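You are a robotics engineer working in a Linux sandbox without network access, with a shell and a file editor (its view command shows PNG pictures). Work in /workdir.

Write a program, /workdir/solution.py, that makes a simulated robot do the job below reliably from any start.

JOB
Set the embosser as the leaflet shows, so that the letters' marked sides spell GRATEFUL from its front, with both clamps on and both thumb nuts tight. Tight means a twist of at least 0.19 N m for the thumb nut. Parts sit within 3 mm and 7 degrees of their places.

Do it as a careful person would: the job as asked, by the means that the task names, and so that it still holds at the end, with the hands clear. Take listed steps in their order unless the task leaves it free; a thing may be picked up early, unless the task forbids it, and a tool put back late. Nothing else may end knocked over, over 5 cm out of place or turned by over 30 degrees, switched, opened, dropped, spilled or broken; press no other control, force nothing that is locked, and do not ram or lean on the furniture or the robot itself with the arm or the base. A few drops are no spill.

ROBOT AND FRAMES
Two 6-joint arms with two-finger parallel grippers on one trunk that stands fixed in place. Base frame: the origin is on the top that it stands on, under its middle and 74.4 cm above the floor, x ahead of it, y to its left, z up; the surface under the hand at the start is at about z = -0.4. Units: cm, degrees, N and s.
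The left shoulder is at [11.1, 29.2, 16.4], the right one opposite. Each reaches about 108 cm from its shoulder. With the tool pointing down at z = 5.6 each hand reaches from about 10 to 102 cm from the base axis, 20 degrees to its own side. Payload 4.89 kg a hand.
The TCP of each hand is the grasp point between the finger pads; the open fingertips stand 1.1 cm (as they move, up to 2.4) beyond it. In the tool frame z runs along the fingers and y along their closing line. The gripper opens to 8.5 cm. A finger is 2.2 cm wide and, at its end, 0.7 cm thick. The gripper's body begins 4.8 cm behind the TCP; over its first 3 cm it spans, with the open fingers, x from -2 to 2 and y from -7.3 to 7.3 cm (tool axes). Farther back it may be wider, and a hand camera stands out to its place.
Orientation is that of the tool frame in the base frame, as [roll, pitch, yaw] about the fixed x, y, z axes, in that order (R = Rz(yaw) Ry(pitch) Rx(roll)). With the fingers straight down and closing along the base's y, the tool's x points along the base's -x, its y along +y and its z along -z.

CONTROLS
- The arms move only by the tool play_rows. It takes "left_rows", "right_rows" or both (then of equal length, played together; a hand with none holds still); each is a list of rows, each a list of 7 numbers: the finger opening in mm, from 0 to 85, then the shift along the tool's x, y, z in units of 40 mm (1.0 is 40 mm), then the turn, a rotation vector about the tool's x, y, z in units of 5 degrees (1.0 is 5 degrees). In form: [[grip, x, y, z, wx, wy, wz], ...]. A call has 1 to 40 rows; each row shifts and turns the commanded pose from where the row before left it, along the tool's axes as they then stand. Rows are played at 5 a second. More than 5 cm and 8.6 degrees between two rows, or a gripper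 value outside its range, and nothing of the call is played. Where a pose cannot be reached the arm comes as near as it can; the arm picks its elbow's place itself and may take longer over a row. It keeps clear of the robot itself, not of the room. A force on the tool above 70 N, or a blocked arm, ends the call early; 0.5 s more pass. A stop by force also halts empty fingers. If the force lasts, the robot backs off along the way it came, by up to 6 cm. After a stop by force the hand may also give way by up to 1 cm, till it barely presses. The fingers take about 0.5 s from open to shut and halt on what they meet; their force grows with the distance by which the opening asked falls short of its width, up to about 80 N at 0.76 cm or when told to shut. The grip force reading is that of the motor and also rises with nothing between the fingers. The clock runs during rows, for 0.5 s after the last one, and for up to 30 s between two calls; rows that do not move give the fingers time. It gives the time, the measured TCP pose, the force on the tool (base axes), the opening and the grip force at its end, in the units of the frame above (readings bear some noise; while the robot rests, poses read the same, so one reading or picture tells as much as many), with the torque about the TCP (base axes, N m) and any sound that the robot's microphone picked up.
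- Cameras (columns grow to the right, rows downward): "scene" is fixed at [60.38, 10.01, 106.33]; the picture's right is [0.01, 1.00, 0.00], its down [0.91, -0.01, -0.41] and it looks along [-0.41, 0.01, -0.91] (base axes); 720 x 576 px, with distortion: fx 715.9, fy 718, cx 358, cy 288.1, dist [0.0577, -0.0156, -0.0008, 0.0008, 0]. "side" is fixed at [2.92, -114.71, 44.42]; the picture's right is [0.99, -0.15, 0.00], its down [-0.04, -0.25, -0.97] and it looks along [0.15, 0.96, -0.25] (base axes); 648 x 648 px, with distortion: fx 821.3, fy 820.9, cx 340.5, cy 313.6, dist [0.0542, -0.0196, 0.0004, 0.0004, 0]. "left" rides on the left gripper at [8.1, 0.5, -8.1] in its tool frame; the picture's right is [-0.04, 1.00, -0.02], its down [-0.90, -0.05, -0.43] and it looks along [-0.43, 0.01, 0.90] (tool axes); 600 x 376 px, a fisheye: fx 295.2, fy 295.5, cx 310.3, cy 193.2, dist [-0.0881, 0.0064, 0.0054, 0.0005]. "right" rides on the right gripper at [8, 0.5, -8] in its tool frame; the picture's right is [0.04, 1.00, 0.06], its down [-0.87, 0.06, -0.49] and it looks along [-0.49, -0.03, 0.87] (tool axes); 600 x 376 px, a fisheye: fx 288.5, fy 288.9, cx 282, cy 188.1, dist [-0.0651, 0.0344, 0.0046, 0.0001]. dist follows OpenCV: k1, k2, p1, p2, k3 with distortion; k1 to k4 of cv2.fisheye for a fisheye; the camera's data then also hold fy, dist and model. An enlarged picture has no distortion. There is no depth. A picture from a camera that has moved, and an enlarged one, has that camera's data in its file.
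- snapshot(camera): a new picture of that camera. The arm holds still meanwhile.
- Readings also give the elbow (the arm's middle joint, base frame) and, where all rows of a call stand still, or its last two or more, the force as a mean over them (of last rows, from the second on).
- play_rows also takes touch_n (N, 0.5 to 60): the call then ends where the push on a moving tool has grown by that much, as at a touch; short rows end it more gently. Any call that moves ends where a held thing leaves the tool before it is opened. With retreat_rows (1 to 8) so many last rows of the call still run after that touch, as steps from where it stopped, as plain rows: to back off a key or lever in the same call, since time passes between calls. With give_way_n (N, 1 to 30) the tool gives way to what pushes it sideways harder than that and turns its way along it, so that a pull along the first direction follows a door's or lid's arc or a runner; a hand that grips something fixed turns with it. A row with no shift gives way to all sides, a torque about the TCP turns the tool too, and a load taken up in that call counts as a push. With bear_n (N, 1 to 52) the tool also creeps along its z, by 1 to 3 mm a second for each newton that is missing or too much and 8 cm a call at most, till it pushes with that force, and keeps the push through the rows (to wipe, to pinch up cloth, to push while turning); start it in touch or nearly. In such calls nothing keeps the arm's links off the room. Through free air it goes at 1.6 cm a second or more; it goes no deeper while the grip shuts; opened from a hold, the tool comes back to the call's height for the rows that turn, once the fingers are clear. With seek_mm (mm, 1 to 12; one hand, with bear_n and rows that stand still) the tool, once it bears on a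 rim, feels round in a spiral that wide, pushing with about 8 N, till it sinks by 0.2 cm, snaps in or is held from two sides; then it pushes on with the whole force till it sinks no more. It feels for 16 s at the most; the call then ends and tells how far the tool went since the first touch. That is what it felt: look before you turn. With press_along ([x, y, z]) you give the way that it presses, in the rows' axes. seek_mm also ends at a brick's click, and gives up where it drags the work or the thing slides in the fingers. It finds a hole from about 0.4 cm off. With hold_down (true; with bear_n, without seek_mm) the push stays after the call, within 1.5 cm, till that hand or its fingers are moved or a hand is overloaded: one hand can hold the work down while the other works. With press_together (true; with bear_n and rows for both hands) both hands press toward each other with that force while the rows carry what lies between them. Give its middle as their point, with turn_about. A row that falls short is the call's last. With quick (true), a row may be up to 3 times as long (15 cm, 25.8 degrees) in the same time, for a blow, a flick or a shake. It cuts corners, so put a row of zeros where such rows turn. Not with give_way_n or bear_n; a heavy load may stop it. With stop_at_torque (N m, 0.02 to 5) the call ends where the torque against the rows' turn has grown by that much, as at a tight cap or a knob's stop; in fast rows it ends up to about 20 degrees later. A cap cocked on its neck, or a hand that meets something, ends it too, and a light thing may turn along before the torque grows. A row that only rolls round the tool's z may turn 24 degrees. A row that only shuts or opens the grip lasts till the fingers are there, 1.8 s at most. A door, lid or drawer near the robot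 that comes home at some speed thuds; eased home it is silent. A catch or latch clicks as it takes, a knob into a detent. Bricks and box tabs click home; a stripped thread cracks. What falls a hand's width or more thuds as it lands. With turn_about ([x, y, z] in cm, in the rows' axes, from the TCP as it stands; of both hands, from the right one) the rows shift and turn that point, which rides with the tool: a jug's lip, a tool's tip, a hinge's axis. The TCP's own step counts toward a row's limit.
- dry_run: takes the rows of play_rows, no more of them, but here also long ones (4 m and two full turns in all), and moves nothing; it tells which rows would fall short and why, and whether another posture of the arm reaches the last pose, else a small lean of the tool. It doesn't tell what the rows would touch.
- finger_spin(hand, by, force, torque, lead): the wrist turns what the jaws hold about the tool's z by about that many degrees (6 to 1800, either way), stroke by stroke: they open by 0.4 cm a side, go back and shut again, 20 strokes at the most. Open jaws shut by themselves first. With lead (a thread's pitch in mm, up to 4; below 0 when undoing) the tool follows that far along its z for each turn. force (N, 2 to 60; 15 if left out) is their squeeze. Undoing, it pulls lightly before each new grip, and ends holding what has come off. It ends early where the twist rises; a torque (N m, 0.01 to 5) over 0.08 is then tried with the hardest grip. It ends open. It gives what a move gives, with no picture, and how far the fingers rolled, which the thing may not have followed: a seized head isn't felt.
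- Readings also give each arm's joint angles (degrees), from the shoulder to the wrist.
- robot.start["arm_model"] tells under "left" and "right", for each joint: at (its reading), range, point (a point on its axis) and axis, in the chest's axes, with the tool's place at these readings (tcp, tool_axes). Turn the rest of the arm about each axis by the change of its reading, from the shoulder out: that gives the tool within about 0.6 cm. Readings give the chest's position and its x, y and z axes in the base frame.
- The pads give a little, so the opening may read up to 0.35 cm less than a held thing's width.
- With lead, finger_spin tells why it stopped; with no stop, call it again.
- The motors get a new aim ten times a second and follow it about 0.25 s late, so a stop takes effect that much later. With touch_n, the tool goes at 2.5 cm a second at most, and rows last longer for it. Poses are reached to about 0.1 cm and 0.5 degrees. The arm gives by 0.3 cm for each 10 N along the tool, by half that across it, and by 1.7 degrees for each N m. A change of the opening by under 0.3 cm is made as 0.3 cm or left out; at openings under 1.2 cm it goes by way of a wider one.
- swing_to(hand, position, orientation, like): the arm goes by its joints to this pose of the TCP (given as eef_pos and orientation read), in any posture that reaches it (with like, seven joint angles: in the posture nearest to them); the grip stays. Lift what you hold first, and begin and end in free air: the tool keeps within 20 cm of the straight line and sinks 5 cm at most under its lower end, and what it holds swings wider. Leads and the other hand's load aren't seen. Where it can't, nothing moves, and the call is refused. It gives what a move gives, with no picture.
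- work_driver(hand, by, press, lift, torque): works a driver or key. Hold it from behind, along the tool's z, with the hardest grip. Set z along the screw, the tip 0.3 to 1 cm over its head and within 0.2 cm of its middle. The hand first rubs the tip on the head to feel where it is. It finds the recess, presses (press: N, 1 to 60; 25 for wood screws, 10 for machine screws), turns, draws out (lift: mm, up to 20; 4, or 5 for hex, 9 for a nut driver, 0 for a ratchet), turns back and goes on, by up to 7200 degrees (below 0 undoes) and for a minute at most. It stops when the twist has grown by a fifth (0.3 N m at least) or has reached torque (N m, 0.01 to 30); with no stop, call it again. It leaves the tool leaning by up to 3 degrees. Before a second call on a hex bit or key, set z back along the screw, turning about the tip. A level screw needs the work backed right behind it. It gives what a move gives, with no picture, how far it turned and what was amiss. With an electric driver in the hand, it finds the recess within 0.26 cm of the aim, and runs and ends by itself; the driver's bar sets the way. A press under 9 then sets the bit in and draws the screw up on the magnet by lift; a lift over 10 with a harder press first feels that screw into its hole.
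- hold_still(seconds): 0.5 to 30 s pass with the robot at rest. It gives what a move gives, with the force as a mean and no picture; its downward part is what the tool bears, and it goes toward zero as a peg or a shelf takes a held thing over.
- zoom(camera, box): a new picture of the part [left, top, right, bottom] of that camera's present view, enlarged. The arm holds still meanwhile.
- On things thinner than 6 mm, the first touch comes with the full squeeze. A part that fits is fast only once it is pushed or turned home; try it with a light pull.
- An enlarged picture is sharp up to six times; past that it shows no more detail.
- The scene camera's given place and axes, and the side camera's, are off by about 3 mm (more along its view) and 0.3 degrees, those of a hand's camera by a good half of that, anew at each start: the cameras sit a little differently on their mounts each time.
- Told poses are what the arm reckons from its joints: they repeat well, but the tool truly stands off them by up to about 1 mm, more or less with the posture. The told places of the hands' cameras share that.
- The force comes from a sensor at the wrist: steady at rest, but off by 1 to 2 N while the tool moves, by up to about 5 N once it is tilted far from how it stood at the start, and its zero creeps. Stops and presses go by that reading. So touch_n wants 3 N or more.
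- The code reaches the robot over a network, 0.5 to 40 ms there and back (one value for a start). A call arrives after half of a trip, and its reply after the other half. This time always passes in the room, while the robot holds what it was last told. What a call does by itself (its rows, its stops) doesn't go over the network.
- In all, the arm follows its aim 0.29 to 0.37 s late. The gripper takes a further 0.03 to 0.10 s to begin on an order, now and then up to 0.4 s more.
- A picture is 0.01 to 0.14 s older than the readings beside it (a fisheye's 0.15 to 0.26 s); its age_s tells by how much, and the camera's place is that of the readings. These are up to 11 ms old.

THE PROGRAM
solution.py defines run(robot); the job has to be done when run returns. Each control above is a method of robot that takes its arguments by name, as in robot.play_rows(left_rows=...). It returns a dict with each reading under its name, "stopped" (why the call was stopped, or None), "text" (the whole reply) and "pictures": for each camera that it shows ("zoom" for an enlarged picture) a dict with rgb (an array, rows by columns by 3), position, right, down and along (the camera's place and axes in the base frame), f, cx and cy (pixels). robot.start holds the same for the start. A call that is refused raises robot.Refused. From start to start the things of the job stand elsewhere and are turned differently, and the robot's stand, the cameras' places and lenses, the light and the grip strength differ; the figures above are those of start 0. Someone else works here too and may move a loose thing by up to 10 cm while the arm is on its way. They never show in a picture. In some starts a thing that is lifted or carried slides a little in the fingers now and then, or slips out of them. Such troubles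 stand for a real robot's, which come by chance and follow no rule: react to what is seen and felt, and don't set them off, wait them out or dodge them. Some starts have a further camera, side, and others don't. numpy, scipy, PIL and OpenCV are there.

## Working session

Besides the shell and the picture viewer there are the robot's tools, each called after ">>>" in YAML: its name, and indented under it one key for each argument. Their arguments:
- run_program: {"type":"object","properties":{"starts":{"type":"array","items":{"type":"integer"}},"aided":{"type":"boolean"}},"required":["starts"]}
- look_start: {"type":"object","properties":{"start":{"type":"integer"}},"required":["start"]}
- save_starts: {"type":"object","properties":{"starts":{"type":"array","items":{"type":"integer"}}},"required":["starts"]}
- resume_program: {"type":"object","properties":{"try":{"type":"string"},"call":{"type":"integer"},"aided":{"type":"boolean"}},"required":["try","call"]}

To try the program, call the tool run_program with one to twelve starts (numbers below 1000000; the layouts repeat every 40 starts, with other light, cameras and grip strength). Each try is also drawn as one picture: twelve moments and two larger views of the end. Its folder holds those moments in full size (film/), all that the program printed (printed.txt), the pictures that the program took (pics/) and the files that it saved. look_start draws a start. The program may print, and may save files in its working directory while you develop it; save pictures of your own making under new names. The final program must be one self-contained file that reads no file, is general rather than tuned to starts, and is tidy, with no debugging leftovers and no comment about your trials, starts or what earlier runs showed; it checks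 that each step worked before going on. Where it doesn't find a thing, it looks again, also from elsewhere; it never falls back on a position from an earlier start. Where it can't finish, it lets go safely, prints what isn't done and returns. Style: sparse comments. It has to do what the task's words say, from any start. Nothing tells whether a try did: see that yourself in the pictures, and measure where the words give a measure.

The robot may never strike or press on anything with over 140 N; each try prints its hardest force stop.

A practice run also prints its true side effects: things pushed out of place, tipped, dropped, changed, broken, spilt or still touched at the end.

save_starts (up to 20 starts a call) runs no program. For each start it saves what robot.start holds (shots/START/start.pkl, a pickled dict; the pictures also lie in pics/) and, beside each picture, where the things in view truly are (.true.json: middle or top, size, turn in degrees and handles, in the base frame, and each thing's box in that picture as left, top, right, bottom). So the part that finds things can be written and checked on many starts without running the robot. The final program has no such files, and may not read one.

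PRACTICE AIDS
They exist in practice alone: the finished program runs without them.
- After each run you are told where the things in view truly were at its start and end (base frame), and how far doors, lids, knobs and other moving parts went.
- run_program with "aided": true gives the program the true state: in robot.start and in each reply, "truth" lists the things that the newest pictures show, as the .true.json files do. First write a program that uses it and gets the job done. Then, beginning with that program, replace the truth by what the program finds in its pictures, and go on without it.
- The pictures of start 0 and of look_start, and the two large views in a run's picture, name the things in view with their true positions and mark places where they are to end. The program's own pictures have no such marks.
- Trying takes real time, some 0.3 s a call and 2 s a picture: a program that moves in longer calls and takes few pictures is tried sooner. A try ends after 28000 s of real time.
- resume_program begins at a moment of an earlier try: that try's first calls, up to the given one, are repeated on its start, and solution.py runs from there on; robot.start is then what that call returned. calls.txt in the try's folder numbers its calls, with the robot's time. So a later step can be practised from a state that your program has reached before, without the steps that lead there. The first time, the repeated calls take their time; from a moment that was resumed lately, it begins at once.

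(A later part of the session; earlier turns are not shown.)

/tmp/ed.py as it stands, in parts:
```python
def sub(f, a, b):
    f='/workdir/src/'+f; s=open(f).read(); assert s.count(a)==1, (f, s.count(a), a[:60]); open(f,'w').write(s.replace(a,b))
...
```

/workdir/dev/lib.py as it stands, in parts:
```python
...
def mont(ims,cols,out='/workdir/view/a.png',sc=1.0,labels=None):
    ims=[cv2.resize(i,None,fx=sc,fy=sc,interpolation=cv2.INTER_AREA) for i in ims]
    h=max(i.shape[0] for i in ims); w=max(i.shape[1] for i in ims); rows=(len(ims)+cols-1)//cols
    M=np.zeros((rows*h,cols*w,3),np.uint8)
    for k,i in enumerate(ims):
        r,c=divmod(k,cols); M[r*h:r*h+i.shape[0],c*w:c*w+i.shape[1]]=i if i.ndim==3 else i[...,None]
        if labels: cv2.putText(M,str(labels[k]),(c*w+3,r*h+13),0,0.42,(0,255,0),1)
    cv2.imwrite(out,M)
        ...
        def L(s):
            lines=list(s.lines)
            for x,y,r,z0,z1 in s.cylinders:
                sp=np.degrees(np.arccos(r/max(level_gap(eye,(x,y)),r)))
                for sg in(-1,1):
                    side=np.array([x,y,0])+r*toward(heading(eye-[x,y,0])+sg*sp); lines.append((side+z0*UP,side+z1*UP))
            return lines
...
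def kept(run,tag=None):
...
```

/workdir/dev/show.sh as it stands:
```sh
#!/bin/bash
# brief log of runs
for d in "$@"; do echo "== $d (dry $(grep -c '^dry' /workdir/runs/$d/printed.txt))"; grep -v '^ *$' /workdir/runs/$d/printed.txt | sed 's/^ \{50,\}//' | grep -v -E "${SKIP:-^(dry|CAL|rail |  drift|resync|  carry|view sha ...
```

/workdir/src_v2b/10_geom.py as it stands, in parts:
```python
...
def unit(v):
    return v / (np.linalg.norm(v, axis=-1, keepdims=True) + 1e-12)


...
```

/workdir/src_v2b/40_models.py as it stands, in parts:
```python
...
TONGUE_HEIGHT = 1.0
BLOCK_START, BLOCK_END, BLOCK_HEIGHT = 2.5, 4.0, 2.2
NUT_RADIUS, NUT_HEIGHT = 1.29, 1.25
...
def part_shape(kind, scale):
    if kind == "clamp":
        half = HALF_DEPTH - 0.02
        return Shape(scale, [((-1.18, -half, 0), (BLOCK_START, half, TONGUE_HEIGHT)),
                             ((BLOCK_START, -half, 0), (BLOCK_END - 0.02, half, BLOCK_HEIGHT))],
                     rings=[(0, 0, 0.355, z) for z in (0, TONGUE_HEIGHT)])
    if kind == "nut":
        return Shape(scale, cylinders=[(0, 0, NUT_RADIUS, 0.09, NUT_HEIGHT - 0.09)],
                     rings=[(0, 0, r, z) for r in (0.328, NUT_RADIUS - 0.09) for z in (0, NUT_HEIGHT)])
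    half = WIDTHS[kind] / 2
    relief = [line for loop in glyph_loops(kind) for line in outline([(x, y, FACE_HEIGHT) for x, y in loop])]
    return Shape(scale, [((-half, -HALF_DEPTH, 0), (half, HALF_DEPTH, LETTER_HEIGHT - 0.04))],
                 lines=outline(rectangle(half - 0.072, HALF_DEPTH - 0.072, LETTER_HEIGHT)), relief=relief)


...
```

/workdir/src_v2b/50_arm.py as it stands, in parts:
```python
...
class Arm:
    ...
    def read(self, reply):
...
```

```bash
cd /workdir; cp -r src src_v2b; cat > /tmp/e.py <<'E'
exec(open('/workdir/dev/ed.py').read())
sub('40_models',"""[((-1.18, -half, 0), (BLOCK_START, half, TONGUE_HEIGHT)),
                             ((BLOCK_START, -half, 0), (BLOCK_END - 0.02, half, BLOCK_HEIGHT))],""",
"""[((-1.16, -half, 0), (BLOCK_START, half, TONGUE_HEIGHT + 0.02)),
                             ((BLOCK_START, -half, 0), (BLOCK_END - 0.04, half, BLOCK_HEIGHT))],""")
sub('40_models',"= 2.5, 4.0, 2.2","= 2.52, 4.0, 2.2")
E
cat dev/ed.py; python3 /tmp/e.py; for s in 0 16 35 1; do N=40 W=190 dev/show.sh 029_start$s; done; ls runs/029_start0/pics | head -8
```

```text
def sub(f, a, b):
    f='/workdir/src/'+f; s=open(f).read(); assert s.count(a)==1, (f, s.count(a), a[:60]); open(f,'w').write(s.replace(a,b))
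def between(f, a, b, new):
    f='/workdir/src/'+f; s=open(f).read(); assert s.count(a)==1,(f,s.count(a),a); i=s.index(a); j=s.index(b,i) if b else len(s); open(f,'w').write(s[:i]+new+s[j:])
== 029_start0 (dry 1)
RAIL left [34.2, 0.49, 1.3] -93.784 1.032
  eased [-0.0, 0.01, 2.24]
letter G: TEST DROP
lying G 0.25 0.25 0.25 0.25 0.13 0.12 | 0.59/1@27.7,27.7 0.59/1@27.7,27.7 0.62/1@27.7,27.7 0.62/1@27.7,27.7 0.49/2@27.9,27.7 0.38/0@27.9,27.8
lying G 0.23 0.23 0.23 0.23 0.16 0.15 | 0.62/1@27.7,27.7 0.62/1@27.7,27.7 0.57/1@27.7,27.7 0.57/1@27.7,27.7 0.48/2@27.9,27.8 0.35/0@27.9,27.8
FOUND G 0.624 [27.73, 27.66, 0.93] [-1.0, 0.01, -0.01] 0.293
spots 23,12 23,4 15,14 42,19 12,22 15,6 43,33 43,11 43,3 42,41 12,-1 49,38 50,17 43,-6 finals 24
DETOUR letter G left [-2.0, -0.0, 2.46] lean -30.003 60.512 open 0.9 cost 0.202 2.402 [23.1, 11.89, -0.33] [0.0, 0.0, 1.0]
  set down [-0.09, 0.02, -0.02, 0.04, 0.0, -0.04] [0.0, 3.2, 0.2]
lying G 0.28 0.27 0.2 0.2 0.2 0.19 | 0.73/2@23.0,11.7 0.62/0@23.0,11.7 0.46/1@23.3,11.7 0.45/1@23.3,11.7 0.46/1@23.3,11.7 0.45/1@23.3,11.7
lying G 0.32 0.25 0.19 0.19 0.18 0.18 | 0.72/2@23.1,11.7 0.57/0@23.1,11.7 0.38/1@23.0,11.5 0.36/1@23.0,11.5 0.32/1@23.0,11.5 0.32/1@23.0,11.5
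FOUND G 0.722 [23.06, 11.68, 0.96] [-0.0, -0.01, -1.0] -0.053
spots 23,3 15,6 14,16 27,16 12,-2 44,18 12,24 43,6 43,-3 44,32 43,-11 42,-19 52,18 42,40 finals 24
DETOUR letter G left [-1.94, 0.0, 0.21] lean 60.001 -29.998 open 0.9 cost -0.302 8.157 [41.7, 38.75, 0.62] [-1.0, 0.0, 0.0]
  set down [0.09, -0.06, -0.04, -0.0, -0.06, -0.01] [0.1, 1.7, -0.8]
lying G 0.25 0.25 0.25 0.25 0.11 0.09 | 0.69/1@41.8,40.0 0.60/1@41.8,40.0 0.69/1@41.8,40.0 0.60/1@41.8,39.9 0.29/0@42.0,40.0 0.37/2@41.9,39.8
lying G 0.25 0.25 0.23 0.23 0.16 0.15 | 0.62/1@41.8,39.9 0.62/1@41.8,39.9 0.52/1@41.8,39.9 0.52/1@41.8,39.9 0.33/0@41.8,39.7 0.40/2@41.8,39.7
FOUND G 0.624 [41.8, 39.92, 0.58] [-1.0, -0.02, 0.01] -0.063
spots 43,32 49,37 44,18 22,12 48,45 39,49 23,3 43,10 15,15 15,7 46,53 12,23 43,2 52,18 finals 24
DETOUR letter G left [-1.99, 0.0, 2.48] lean -30.014 59.685 open 0.9 cost -0.082 1.856 [22.2, 11.59, -0.33] [0.0, 0.0, 1.0]
  set down [0.03, -0.08, 0.19, -0.01, -0.02, -0.03] [-0.2, 3.8, 1.2]
lying G 0.29 0.27 0.2 0.2 0.2 0.2 | 0.76/2@22.2,11.6 0.61/0@22.2,11.6 0.43/1@22.4,11.6 0.43/1@22.4,11.6 0.43/1@22.4,11.6 0.42/1@22.4,11.6
lying G 0.3 0.25 0.19 0.18 0.18 0.18 | 0.64/2@22.2,11.6 0.53/0@22.2,11.6 0.35/1@22.2,11.4 0.35/1@22.2,11.4 0.30/1@22.1,11.4 0.30/1@22.2,11.5
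FOUND G 0.637 [22.19, 11.64, 0.94] [0.0, -0.0, -1.0] -0.073
spots 23,3 15,5 13,16 27,15 44,18 12,24 43,6 11,-2 42,-2 44,33 43,-10 42,-19 52,18 42,40 finals 24
DETOUR letter G left [-1.94, 0.0, 0.21] lean 60.0 -30.154 open 0.9 cost -0.353 8.11 [41.7, 39.05, 0.62] [-1.0, 0.0, 0.0]
  set down [0.09, 0.01, 0.13, -0.05, -0.01, -0.02] [0.9, 1.3, -0.1]
lying G 0.26 0.26 0.26 0.26 0.1 0.09 | 0.62/1@41.7,40.3 0.60/1@41.7,40.4 0.71/1@41.7,40.3 0.72/1@41.7,40.3 0.31/0@41.9,40.4 0.37/2@41.7,40.2
lying G 0.28 0.27 0.26 0.26 0.17 0.14 | 0.65/1@41.7,40.3 0.66/1@41.7,40.3 0.53/1@41.7,40.3 0.53/1@41.7,40.3 0.37/0@41.7,40.2 0.40/2@41.8,40.3
FOUND G 0.655 [41.7, 40.35, 0.57] [1.0, 0.02, 0.0] -0.078
spots 43,32 49,37 42,19 22,12 48,45 39,49 23,3 43,11 15,15 28,17 43,3 46,53 15,7 50,18 finals 24
DETOUR letter G left [2.0, 0.0, 2.48] lean -30.017 59.755 open 0.9 cost 0.235 2.176 [22.2, 11.59, -0.33] [0.0, 0.0, 1.0]
  set down [0.02, 0.08, 0.19, 0.0, -0.03, 0.03] [-0.3, 3.8, 1.5]
lying G 0.3 0.26 0.2 0.2 0.19 0.19 | 0.67/2@22.1,11.6 0.56/0@22.1,11.6 0.44/1@22.4,11.5 0.43/1@22.4,11.5 0.44/1@22.4,11.5 0.45/1@22.4,11.5
lying G 0.3 0.25 0.19 0.19 0.18 0.17 | 0.74/2@22.2,11.6 0.60/0@22.2,11.6 0.38/1@22.2,11.3 0.38/1@22.2,11.3 0.32/1@22.2,11.4 0.33/1@22.2,11.3
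FOUND G 0.743 [22.19, 11.55, 0.96] [-0.0, -0.0, -1.0] -0.057
spots 23,3 15,5 13,16 27,15 44,18 12,24 43,6 11,-3 43,-2 43,-10 44,33 42,-19 42,40 52,18 finals 24
DETOUR letter G left [-1.94, 0.0, 0.22] lean 60.0 -29.989 open 0.9 cost -0.35 8.109 [41.7, 39.05, 0.62] [-1.0, 0.0, 0.0]
  set down [0.11, -0.06, -0.04, -0.05, -0.02, -0.05] [0.7, 0.6, -0.2]
lying G 0.26 0.26 0.26 0.26 0.11 0.09 | 0.72/1@41.8,40.2 0.61/1@41.7,40.2 0.61/1@41.7,40.2 0.72/1@41.8,40.2 0.30/0@42.1,40.2 0.38/2@41.8,40.1
== 029_start16 (dry 8)
RAIL right [30.4, -5.26, 1.39] -88.334 1.042
left clamp: TEST DROP
  eased [0.0, -0.01, 2.24]
  eased [0.03, 0.05, 2.2]
letter G: TEST DROP
lying G 0.15 0.15 0.15 0.15 0.09 0.08 | 0.38/1@39.2,-0.8 0.38/1@39.2,-0.8 0.38/1@39.2,-0.8 0.38/1@39.2,-0.8 0.28/2@39.1,-0.4 0.20/0@38.8,-0.6
way 3 5  [0.0, 0.3, 5.1, 3.25, 3.55, 8.35] [25.73, 12.82, 22.65]
lying G 0.15 0.15 0.15 0.15 0.09 0.08 | 0.38/1@39.2,-0.8 0.38/1@39.2,-0.8 0.38/1@39.2,-0.8 0.38/1@39.2,-0.8 0.28/2@39.1,-0.4 0.20/0@38.7,-0.6
lying G 0.13 0.13 0.11 0.11 0.07 0.06 | 0.27/1@13.3,33.3 0.27/1@13.3,33.4 0.29/1@13.1,33.4 0.29/1@13.1,33.4 0.30/2@12.9,34.1 0.28/2@14.9,34.1
lying G 0.12 0.11 0.11 0.11 0.1 0.1 | 0.30/1@15.7,-33.5 0.29/1@15.7,-33.5 0.28/1@15.7,-33.4 0.27/1@15.7,-33.4 0.24/1@15.8,-24.9 0.27/1@15.8,-25.1
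lying G |
lying G |
lying G 0.21 0.2 0.2 0.19 0.09 0.08 | 0.54/1@39.4,-1.1 0.54/1@39.4,-1.1 0.56/1@39.4,-1.0 0.56/1@39.4,-1.0 0.23/2@39.6,-0.9 0.20/0@39.5,-0.9
lying G 0.28 0.28 0.28 0.27 0.17 0.17 | 0.61/1@39.4,-1.1 0.66/1@39.4,-1.1 0.62/1@39.4,-1.1 0.61/1@39.4,-1.1 0.45/2@39.3,-0.7 0.31/0@39.3,-0.7
FOUND G 0.659 [39.36, -1.11, 0.6] [0.0, 1.0, 0.02] -0.111
spots 20,-3 40,11 39,-6 18,5 19,-11 12,-6 39,-14 51,20 11,-14 34,17 11,2 51,28 40,-22 58,24 finals 24
DETOUR letter G right [0.0, 1.96, 2.52] lean -30.001 58.897 open 0.9 cost -0.422 6.513 [18.7, -10.96, -0.26] [0.0, 0.0, 1.0]
  set down [-0.04, 0.02, -0.04, 0.02, 0.03, 0.03] [0.8, -2.1, 0.4]
Stopped: test over
Not done: letter R, letter A, letter T, letter E, letter F, letter U, letter L, right clamp, left thumb nut, right thumb nut.
MISSING ['letter R', 'letter A', 'letter T', 'letter E', 'letter F', 'letter U', 'letter L', 'right clamp', 'left thumb nut', 'right thumb nut'] troubles 2 cpu 141
== 029_start35 (dry 717)
RAIL right [32.09, -3.24, 1.38] -86.871 1.044
left clamp: TEST DROP
lying clamp 0.22 0.14 0.13 0.13 0.1 0.1 | 0.51/0@24.7,-1.6 0.28/2@24.6,-1.1 0.28/1@24.9,-1.6 0.31/1@24.9,-1.6 0.20/1@30.5,-7.5 0.23/1@30.8,2.8
lying clamp 0.23 0.15 0.12 0.12 0.08 | 0.45/0@24.6,-1.6 0.28/2@24.7,-1.3 0.24/1@24.3,-1.5 0.24/1@25.0,-1.6 0.28/1@24.9,-0.5
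letter R: TEST DROP
lying R 0.18 0.18 0.18 0.17 0.09 0.07 | 0.56/1@26.2,-2.1 0.60/1@26.3,-2.1 0.49/1@26.3,-2.1 0.48/1@26.3,-2.1 0.37/2@26.7,-1.7 0.25/0@26.5,-2.0
lying R 0.23 0.23 0.21 0.21 0.12 0.11 | 0.60/1@26.3,-2.1 0.59/1@26.3,-2.1 0.50/1@26.2,-2.1 0.50/1@26.2,-2.1 0.37/0@26.0,-2.2 0.42/2@26.0,-2.2
FOUND R 0.6 [26.26, -2.11, 0.69] [-0.01, -1.0, 0.04] -0.033
spots 20,8 20,-12 15,-4 13,3 12,-12 11,11 39,15 41,-24 40,23 38,-31 10,19 48,-27 40,32 45,-35 finals 24
DETOUR letter R right [0.0, -2.82, 0.76] lean 15.013 12.943 open 0.6 cost 1.081 7.889 [11.55, 19.26, 0.67] [0.0, -1.0, 0.0]
  set down [0.13, -0.04, -0.04, 0.05, 0.03, 0.01] [-0.9, 0.2, 1.9]
lying R 0.3 0.3 0.27 0.27 0.14 0.13 | 0.57/1@10.2,19.3 0.54/1@10.2,19.4 0.44/1@10.3,19.4 0.45/1@10.2,19.3 0.29/1@17.6,18.3 0.29/1@17.6,18.3
lying R 0.29 0.29 0.23 0.23 0.17 0.15 | 0.50/1@10.3,19.4 0.50/1@10.3,19.4 0.41/1@10.2,19.3 0.42/1@10.2,19.3 0.28/0@10.0,19.4 0.31/2@10.2,19.2
way 2 10  [0.0, 0.3, 5.1, 1.3, 1.6, 6.4] [-6.28, 55.35, 35.53]
GAP [3.83, -2.71, -1.53, -0.05, -0.09, -0.88] ['time: 467.2', 'left hand out of reach, approached as far as the arm can: row 9 (row 9: joint 1 at its end (1 is at the shoulder); short by 1.4
letter R: the left arm did not get there: it fell short
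way 2 5  [0.0, 0.3, 5.1, 1.6, 1.9, 6.7] [18.06, 11.16, 33.6]
lying R 0.3 0.3 0.28 0.27 0.19 0.18 | 0.53/1@10.3,19.5 0.54/1@10.3,19.5 0.46/1@10.3,19.4 0.46/1@10.3,19.4 0.34/1@17.6,18.4 0.32/1@17.8,18.4
lying R 0.29 0.29 0.25 0.25 0.18 0.17 | 0.50/1@10.3,19.4 0.51/1@10.3,19.4 0.41/1@10.3,19.4 0.39/1@10.3,19.4 0.34/2@10.3,19.4 0.29/0@10.1,19.4
way 2 5  [0.0, 0.3, 5.1, 1.8, 2.1, 6.9] [-4.73, 61.54, 35.07]
way 1 10  [0.0, 0.3, 5.1, 1.3, 1.6, 6.4] [-6.0, 55.82, 35.53]
GAP [3.74, -2.34, 0.6, -0.01, -0.11, -1.12] ['time: 605.9', 'left hand out of reach, approached as far as the arm can: row 7 (row 7: joint 1 at its end (1 is at the shoulder); short by 0.9 c
letter R: the left arm did not get there: it fell short
way 2 5  [0.0, 0.3, 5.1, 1.92, 2.22, 7.02] [18.06, 11.16, 33.6]
lying R 0.3 0.3 0.27 0.27 0.18 0.18 | 0.52/1@10.3,19.4 0.52/1@10.3,19.4 0.41/1@10.3,19.4 0.43/1@10.3,19.5 0.37/1@17.8,18.3 0.37/1@17.8,18.3
lying U 0.26 0.26 0.26 0.26 0.17 0.17 | 0.44/1@10.3,19.5 0.44/1@10.3,19.5 0.45/1@10.4,19.4 0.46/1@10.4,19.4 0.26/0@10.2,19.4 0.31/2@10.3,19.5
lying R 0.29 0.29 0.25 0.25 0.18 0.17 | 0.46/1@10.3,19.4 0.46/1@10.3,19.4 0.35/1@10.3,19.3 0.34/1@10.3,19.3 0.34/2@10.3,19.4 0.30/0@10.2,19.4
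way 4 5  [0.0, 0.3, 5.1, 1.8, 2.1, 6.9] [-4.27, 61.96, 35.07]
way 1 10  [0.0, 0.3, 5.1, 1.3, 1.6, 6.4] [-6.0, 55.81, 35.53]
GAP [3.8, -2.43, 0.57, -0.06, -0.11, -1.08] ['time: 748.8', 'left hand out of reach, approached as far as the arm can: row 7 (row 7: joint 1 at its end (1 is at the shoulder); short by 1.0 c
letter R: the left arm did not get there: it fell short
way 2 5  [0.0, 0.3, 5.1, 1.92, 2.22, 7.02] [18.06, 11.16, 33.6]
lying R 0.3 0.3 0.27 0.27 0.19 0.18 | 0.50/1@10.3,19.4 0.50/1@10.3,19.4 0.45/1@10.3,19.5 0.42/1@10.3,19.5 0.40/1@17.8,18.3 0.39/1@17.8,18.3
lying R 0.3 0.3 0.25 0.25 0.17 0.16 | 0.43/1@10.3,19.4 0.43/1@10.3,19.4 0.37/1@10.3,19.5 0.41/1@10.5,19.5 0.34/2@10.3,19.4 0.32/0@10.7,19.4
lying T 0.3 0.29 0.25 0.25 0.19 0.18 | 0.52/1@10.3,19.4 0.52/1@10.3,19.4 0.43/1@10.5,19.4 0.43/1@10.5,19.4 0.37/2@10.3,19.4 0.28/0@10.2,19.4
way 2 5  [0.0, 0.3, 5.1, 1.74, 2.04, 6.84] [-4.27, 61.95, 35.07]
way 1 10  [0.0, 0.3, 5.1, 1.3, 1.6, 6.4] [-6.02, 55.79, 35.53]
GAP [3.8, -2.44, 0.43, 0.0, -0.11, -1.06] ['time: 889.4', 'left hand out of reach, approached as far as the arm can: row 7 (row 7: joint 1 at its end (1 is at the shoulder); short by 1.0 cm 
letter R: the left arm did not get there: it fell short
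way 2 5  [0.0, 0.3, 5.1, 1.89, 2.19, 6.99] [18.06, 11.16, 33.6]
== 029_start1 (dry 103)
RAIL left [32.88, 2.95, 0.87] -98.609 1.061
STOP stopped in row 4 (left hand): the held thing left the tool; the commanded pose is now the measured one [-0.04, -0.04, 0.0, 0.02, -0.06, -0.04] [25.32, -18.56, 9.19] ['time: 60.9']
left clamp: the left arm did not get there: stopped in row 4 (left hand): the held thing left the tool; the commanded pose is now the measured one
letter G: TEST DROP
lying G 0.25 0.24 0.24 0.24 0.15 0.14 | 0.62/1@35.3,26.1 0.61/1@35.3,26.1 0.59/1@35.3,26.1 0.60/1@35.3,26.1 0.38/0@35.6,26.2 0.52/2@35.6,26.1
lying G 0.27 0.27 0.25 0.25 0.16 0.16 | 0.61/1@35.3,26.1 0.61/1@35.3,26.1 0.55/1@35.3,26.1 0.55/1@35.3,26.1 0.49/2@35.5,26.1 0.36/0@35.5,26.1
FOUND G 0.608 [35.32, 26.09, 0.69] [-1.0, -0.0, 0.02] 0.485
spots 24,17 23,9 20,25 44,12 16,14 21,1 43,4 55,26 15,6 23,32 13,22 24,40 56,34 42,-4 finals 24
DETOUR letter G right [-2.42, 0.0, 2.56] lean -30.0 58.906 open 0.9 cost 0.358 2.341 [12.78, 21.55, -0.81] [0.0, 0.0, 1.0]
  set down [0.0, -0.06, 0.2, 0.02, -0.08, -0.02] [-2.6, -0.3, -0.6]
lying G 0.28 0.25 0.19 0.19 0.19 0.19 | 0.66/2@12.6,21.7 0.55/0@12.6,21.7 0.38/1@12.8,21.6 0.36/1@12.8,21.6 0.39/1@12.8,21.6 0.39/1@12.8,21.6
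lying G 0.27 0.25 0.16 0.16 0.15 0.15 | 0.55/2@12.6,21.7 0.48/0@12.6,21.7 0.33/1@12.8,21.6 0.33/1@12.8,21.6 0.31/1@12.8,21.6 0.30/1@12.8,21.6
FOUND G 0.55 [12.6, 21.69, 0.53] [0.01, -0.02, -1.0] -0.059
spots 21,17 23,9 14,12 21,25 16,4 21,-2 23,33 13,-3 13,27 44,11 24,41 43,3 42,-5 55,26 finals 24
DETOUR letter G left [-0.0, -1.54, -0.15] lean -30.004 58.819 open 0.9 cost -0.032 8.436 [17.27, 3.46, 0.15] [0.0, -1.0, 0.0]
  set down [-0.03, -0.02, -0.04, 0.02, -0.02, -0.02] [0.9, -1.0, 1.9]
way 1 5  [0.0, 0.3, 5.1, 5.56, 5.86, 10.66] [10.88, -5.41, 22.49]
lying G 0.28 0.28 0.26 0.26 0.14 0.11 | 0.69/1@16.0,4.1 0.70/1@16.0,4.1 0.67/1@16.1,4.0 0.68/1@16.0,4.0 0.48/2@16.4,3.8 0.31/0@16.4,3.8
lying G 0.29 0.29 0.29 0.28 0.15 0.14 | 0.65/1@16.1,4.1 0.66/1@16.1,4.1 0.64/1@16.1,4.1 0.62/1@16.1,4.1 0.34/0@16.4,3.8 0.44/2@15.8,4.1
FOUND G 0.656 [16.06, 4.06, 0.19] [-1.0, 0.0, 0.03] -0.03
spots 22,10 15,12 23,18 23,1 17,-5 15,20 21,26 10,5 43,2 44,10 42,-6 39,-18 23,34 35,-25 finals 24
DETOUR letter G left [-1.88, -0.0, 2.57] lean -30.0 58.106 open 0.9 cost -0.094 2.036 [14.58, 12.25, -0.81] [0.0, 0.0, 1.0]
  set down [0.05, -0.04, 0.17, -0.03, -0.02, -0.02] [1.3, 0.6, 2.2]
letter A: TEST DROP
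letter T: TEST DROP
lying T 0.17 0.17 0.16 0.16 0.12 0.12 | 0.67/1@10.6,-22.4 0.75/1@10.7,-22.3 0.46/1@10.6,-22.5 0.46/1@10.6,-22.5 0.37/2@10.4,-22.8 0.29/0@10.5,-22.8
lying T 0.16 0.16 0.15 0.15 0.12 0.11 | 0.57/1@10.7,-22.3 0.45/1@10.6,-22.4 0.37/1@10.7,-22.5 0.36/1@10.7,-22.5 0.32/2@10.5,-22.7 0.25/0@10.5,-22.7
FOUND T 0.567 [10.73, -22.33, 1.0] [-0.95, 0.24, -0.21] 0.59
letter T: the left arm finds no way
letter T: the left arm finds no way
letter T: the left arm finds no way
letter T: the left arm finds no way
letter T: the left arm finds no way
letter T: the left arm finds no way
letter T: the left arm finds no way
letter T: the left arm finds no way
letter T: the left arm finds no way
letter T: the left arm finds no way
letter T: the left arm finds no way
letter T: the left arm finds no way
000_left.json
000_left.png
000_right.json
000_right.png
000_scene.json
000_scene.png
000_side.json
000_side.pngTraceback (most recent call last):
  File "/tmp/e.py", line 2, in <module>
    sub('40_models',"""[((-1.18, -half, 0), (BLOCK_START, half, TONGUE_HEIGHT)),
    ~~~^^^^^^^^^^^^^^^^^^^^^^^^^^^^^^^^^^^^^^^^^^^^^^^^^^^^^^^^^^^^^^^^^^^^^^^^^
                                 ((BLOCK_START, -half, 0), (BLOCK_END - 0.02, half, BLOCK_HEIGHT))],""",
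                                 ^^^^^^^^^^^^^^^^^^^^^^^^^^^^^^^^^^^^^^^^^^^^^^^^^^^^^^^^^^^^^^^^^^^^^^^
    """[((-1.16, -half, 0), (BLOCK_START, half, TONGUE_HEIGHT + 0.02)),
    ^^^^^^^^^^^^^^^^^^^^^^^^^^^^^^^^^^^^^^^^^^^^^^^^^^^^^^^^^^^^^^^^^^^
                                 ((BLOCK_START, -half, 0), (BLOCK_END - 0.04, half, BLOCK_HEIGHT))],""")
                                 ^^^^^^^^^^^^^^^^^^^^^^^^^^^^^^^^^^^^^^^^^^^^^^^^^^^^^^^^^^^^^^^^^^^^^^^
  File "<string>", line 2, in sub
FileNotFoundError: [Errno 2] No such file or directory: '/workdir/src/40_models'
```

```bash
cd /workdir; sed -i "s/'40_models'/'40_models.py'/" /tmp/e.py; python3 /tmp/e.py; cat > dev/circ.py <<'E'
exec(open('/workdir/dev/lib.py').read())
def circles(run):
    K=kept('/workdir/runs/'+run,'circle cal'); c=[k for k in K if k['tag']=='cal'][0]; G=[]
    for k in K:
        if k['tag']!='circle': continue
        if not G or not np.allclose(G[-1]['target'],k['target']) or len(G[-1]['views'])==4: G.append(dict(target=k['target'],radius=k['radius'],views=[],scale=c['scale'],rail=c['rail'],run=run))
        G[-1]['views'].append(k['view'])
    return G
E
cat > /tmp/v.py <<'E'
exec(open('/workdir/dev/circ.py').read())
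ims=[];L=[]
for run,idx in (('029_start0',(0,1)),('029_start35',(0,2)),('029_start1',(3,))):
    G=[g for g in circles(run) if g['radius']<8]
    for i in idx:
        for v in G[i]['views']+G[i]['views'][:4-len(G[i]['views'])]:
            ims.append(v.rgb[100:500,100:500,::-1]); L.append(f"{run[4:]} {i} el{np.degrees(np.arcsin(unit(v.eye-G[i]['target'])[2])):.0f}")
mont(ims,4,labels=L,sc=0.62)
E
python3 /tmp/v.py; grep -B8 -A8 -m1 'finds no way' runs/029_start1/printed.txt | cut -c1-200; grep -m3 'FOUND T' -A14 runs/029_start1/printed.txt | cut -c1-200
```

```text
lying T 0.16 0.16 0.15 0.15 0.12 0.11 | 0.57/1@10.7,-22.3 0.45/1@10.6,-22.4 0.37/1@10.7,-22.5 0.36/1@10.7,-22.5 0.32/2@10.5,-22.7 0.25/0@10.5,-22.7
FOUND T 0.567 [10.73, -22.33, 1.0] [-0.95, 0.24, -0.21] 0.59
dry 26 left : row 5, 6, 7 (row 5:  meet the other arm; short by 2.2 cm and 0.0 degrees; another posture of the arm reaches the last pose)
dry 26 left : row 5, 6, 7 (row 5:  meet the other arm; short by 2.2 cm and 0.0 degrees; another posture of the arm reaches the last pose)
dry 26 left : row 5, 6, 7 (row 5:  meet the other arm; short by 2.2 cm and 0.0 degrees; another posture of the arm reaches the last pose)
dry 26 left : row 5, 6, 7 (row 5:  meet the other arm; short by 2.2 cm and 0.0 degrees; another posture of the arm reaches the last pose)
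dry 26 left : row 5, 6, 7 (row 5:  meet the other arm; short by 2.2 cm and 0.0 degrees; another posture of the arm reaches the last pose)
dry 26 left : row 5, 6, 7 (row 5:  meet the other arm; short by 2.2 cm and 0.0 degrees; another posture of the arm reaches the last pose)
letter T: the left arm finds no way
dry 26 left : row 5, 6, 7 (row 5:  meet the other arm; short by 2.2 cm and 0.0 degrees; another posture of the arm reaches the last pose)
dry 26 left : row 5, 6, 7 (row 5:  meet the other arm; short by 2.2 cm and 0.0 degrees; another posture of the arm reaches the last pose)
dry 26 left : row 5, 6, 7 (row 5:  meet the other arm; short by 2.2 cm and 0.0 degrees; another posture of the arm reaches the last pose)
dry 26 left : row 5, 6, 7 (row 5:  meet the other arm; short by 2.2 cm and 0.0 degrees; another posture of the arm reaches the last pose)
dry 26 left : row 5, 6, 7 (row 5:  meet the other arm; short by 2.2 cm and 0.0 degrees; another posture of the arm reaches the last pose)
dry 26 left : row 5, 6, 7 (row 5:  meet the other arm; short by 2.2 cm and 0.0 degrees; another posture of the arm reaches the last pose)
letter T: the left arm finds no way
dry 26 left : row 5, 6, 7 (row 5:  meet the other arm; short by 2.2 cm and 0.0 degrees; another posture of the arm reaches the last pose)
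FOUND T 0.567 [10.73, -22.33, 1.0] [-0.95, 0.24, -0.21] 0.59
dry 26 left : row 5, 6, 7 (row 5:  meet the other arm; short by 2.2 cm and 0.0 degrees; another posture of the arm reaches the last pose)
dry 26 left : row 5, 6, 7 (row 5:  meet the other arm; short by 2.2 cm and 0.0 degrees; another posture of the arm reaches the last pose)
dry 26 left : row 5, 6, 7 (row 5:  meet the other arm; short by 2.2 cm and 0.0 degrees; another posture of the arm reaches the last pose)
dry 26 left : row 5, 6, 7 (row 5:  meet the other arm; short by 2.2 cm and 0.0 degrees; another posture of the arm reaches the last pose)
dry 26 left : row 5, 6, 7 (row 5:  meet the other arm; short by 2.2 cm and 0.0 degrees; another posture of the arm reaches the last pose)
dry 26 left : row 5, 6, 7 (row 5:  meet the other arm; short by 2.2 cm and 0.0 degrees; another posture of the arm reaches the last pose)
letter T: the left arm finds no way
dry 26 left : row 5, 6, 7 (row 5:  meet the other arm; short by 2.2 cm and 0.0 degrees; another posture of the arm reaches the last pose)
dry 26 left : row 5, 6, 7 (row 5:  meet the other arm; short by 2.2 cm and 0.0 degrees; another posture of the arm reaches the last pose)
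dry 26 left : row 5, 6, 7 (row 5:  meet the other arm; short by 2.2 cm and 0.0 degrees; another posture of the arm reaches the last pose)
dry 26 left : row 5, 6, 7 (row 5:  meet the other arm; short by 2.2 cm and 0.0 degrees; another posture of the arm reaches the last pose)
dry 26 left : row 5, 6, 7 (row 5:  meet the other arm; short by 2.2 cm and 0.0 degrees; another posture of the arm reaches the last pose)
dry 26 left : row 5, 6, 7 (row 5:  meet the other arm; short by 2.2 cm and 0.0 degrees; another posture of the arm reaches the last pose)
letter T: the left arm finds no way
```

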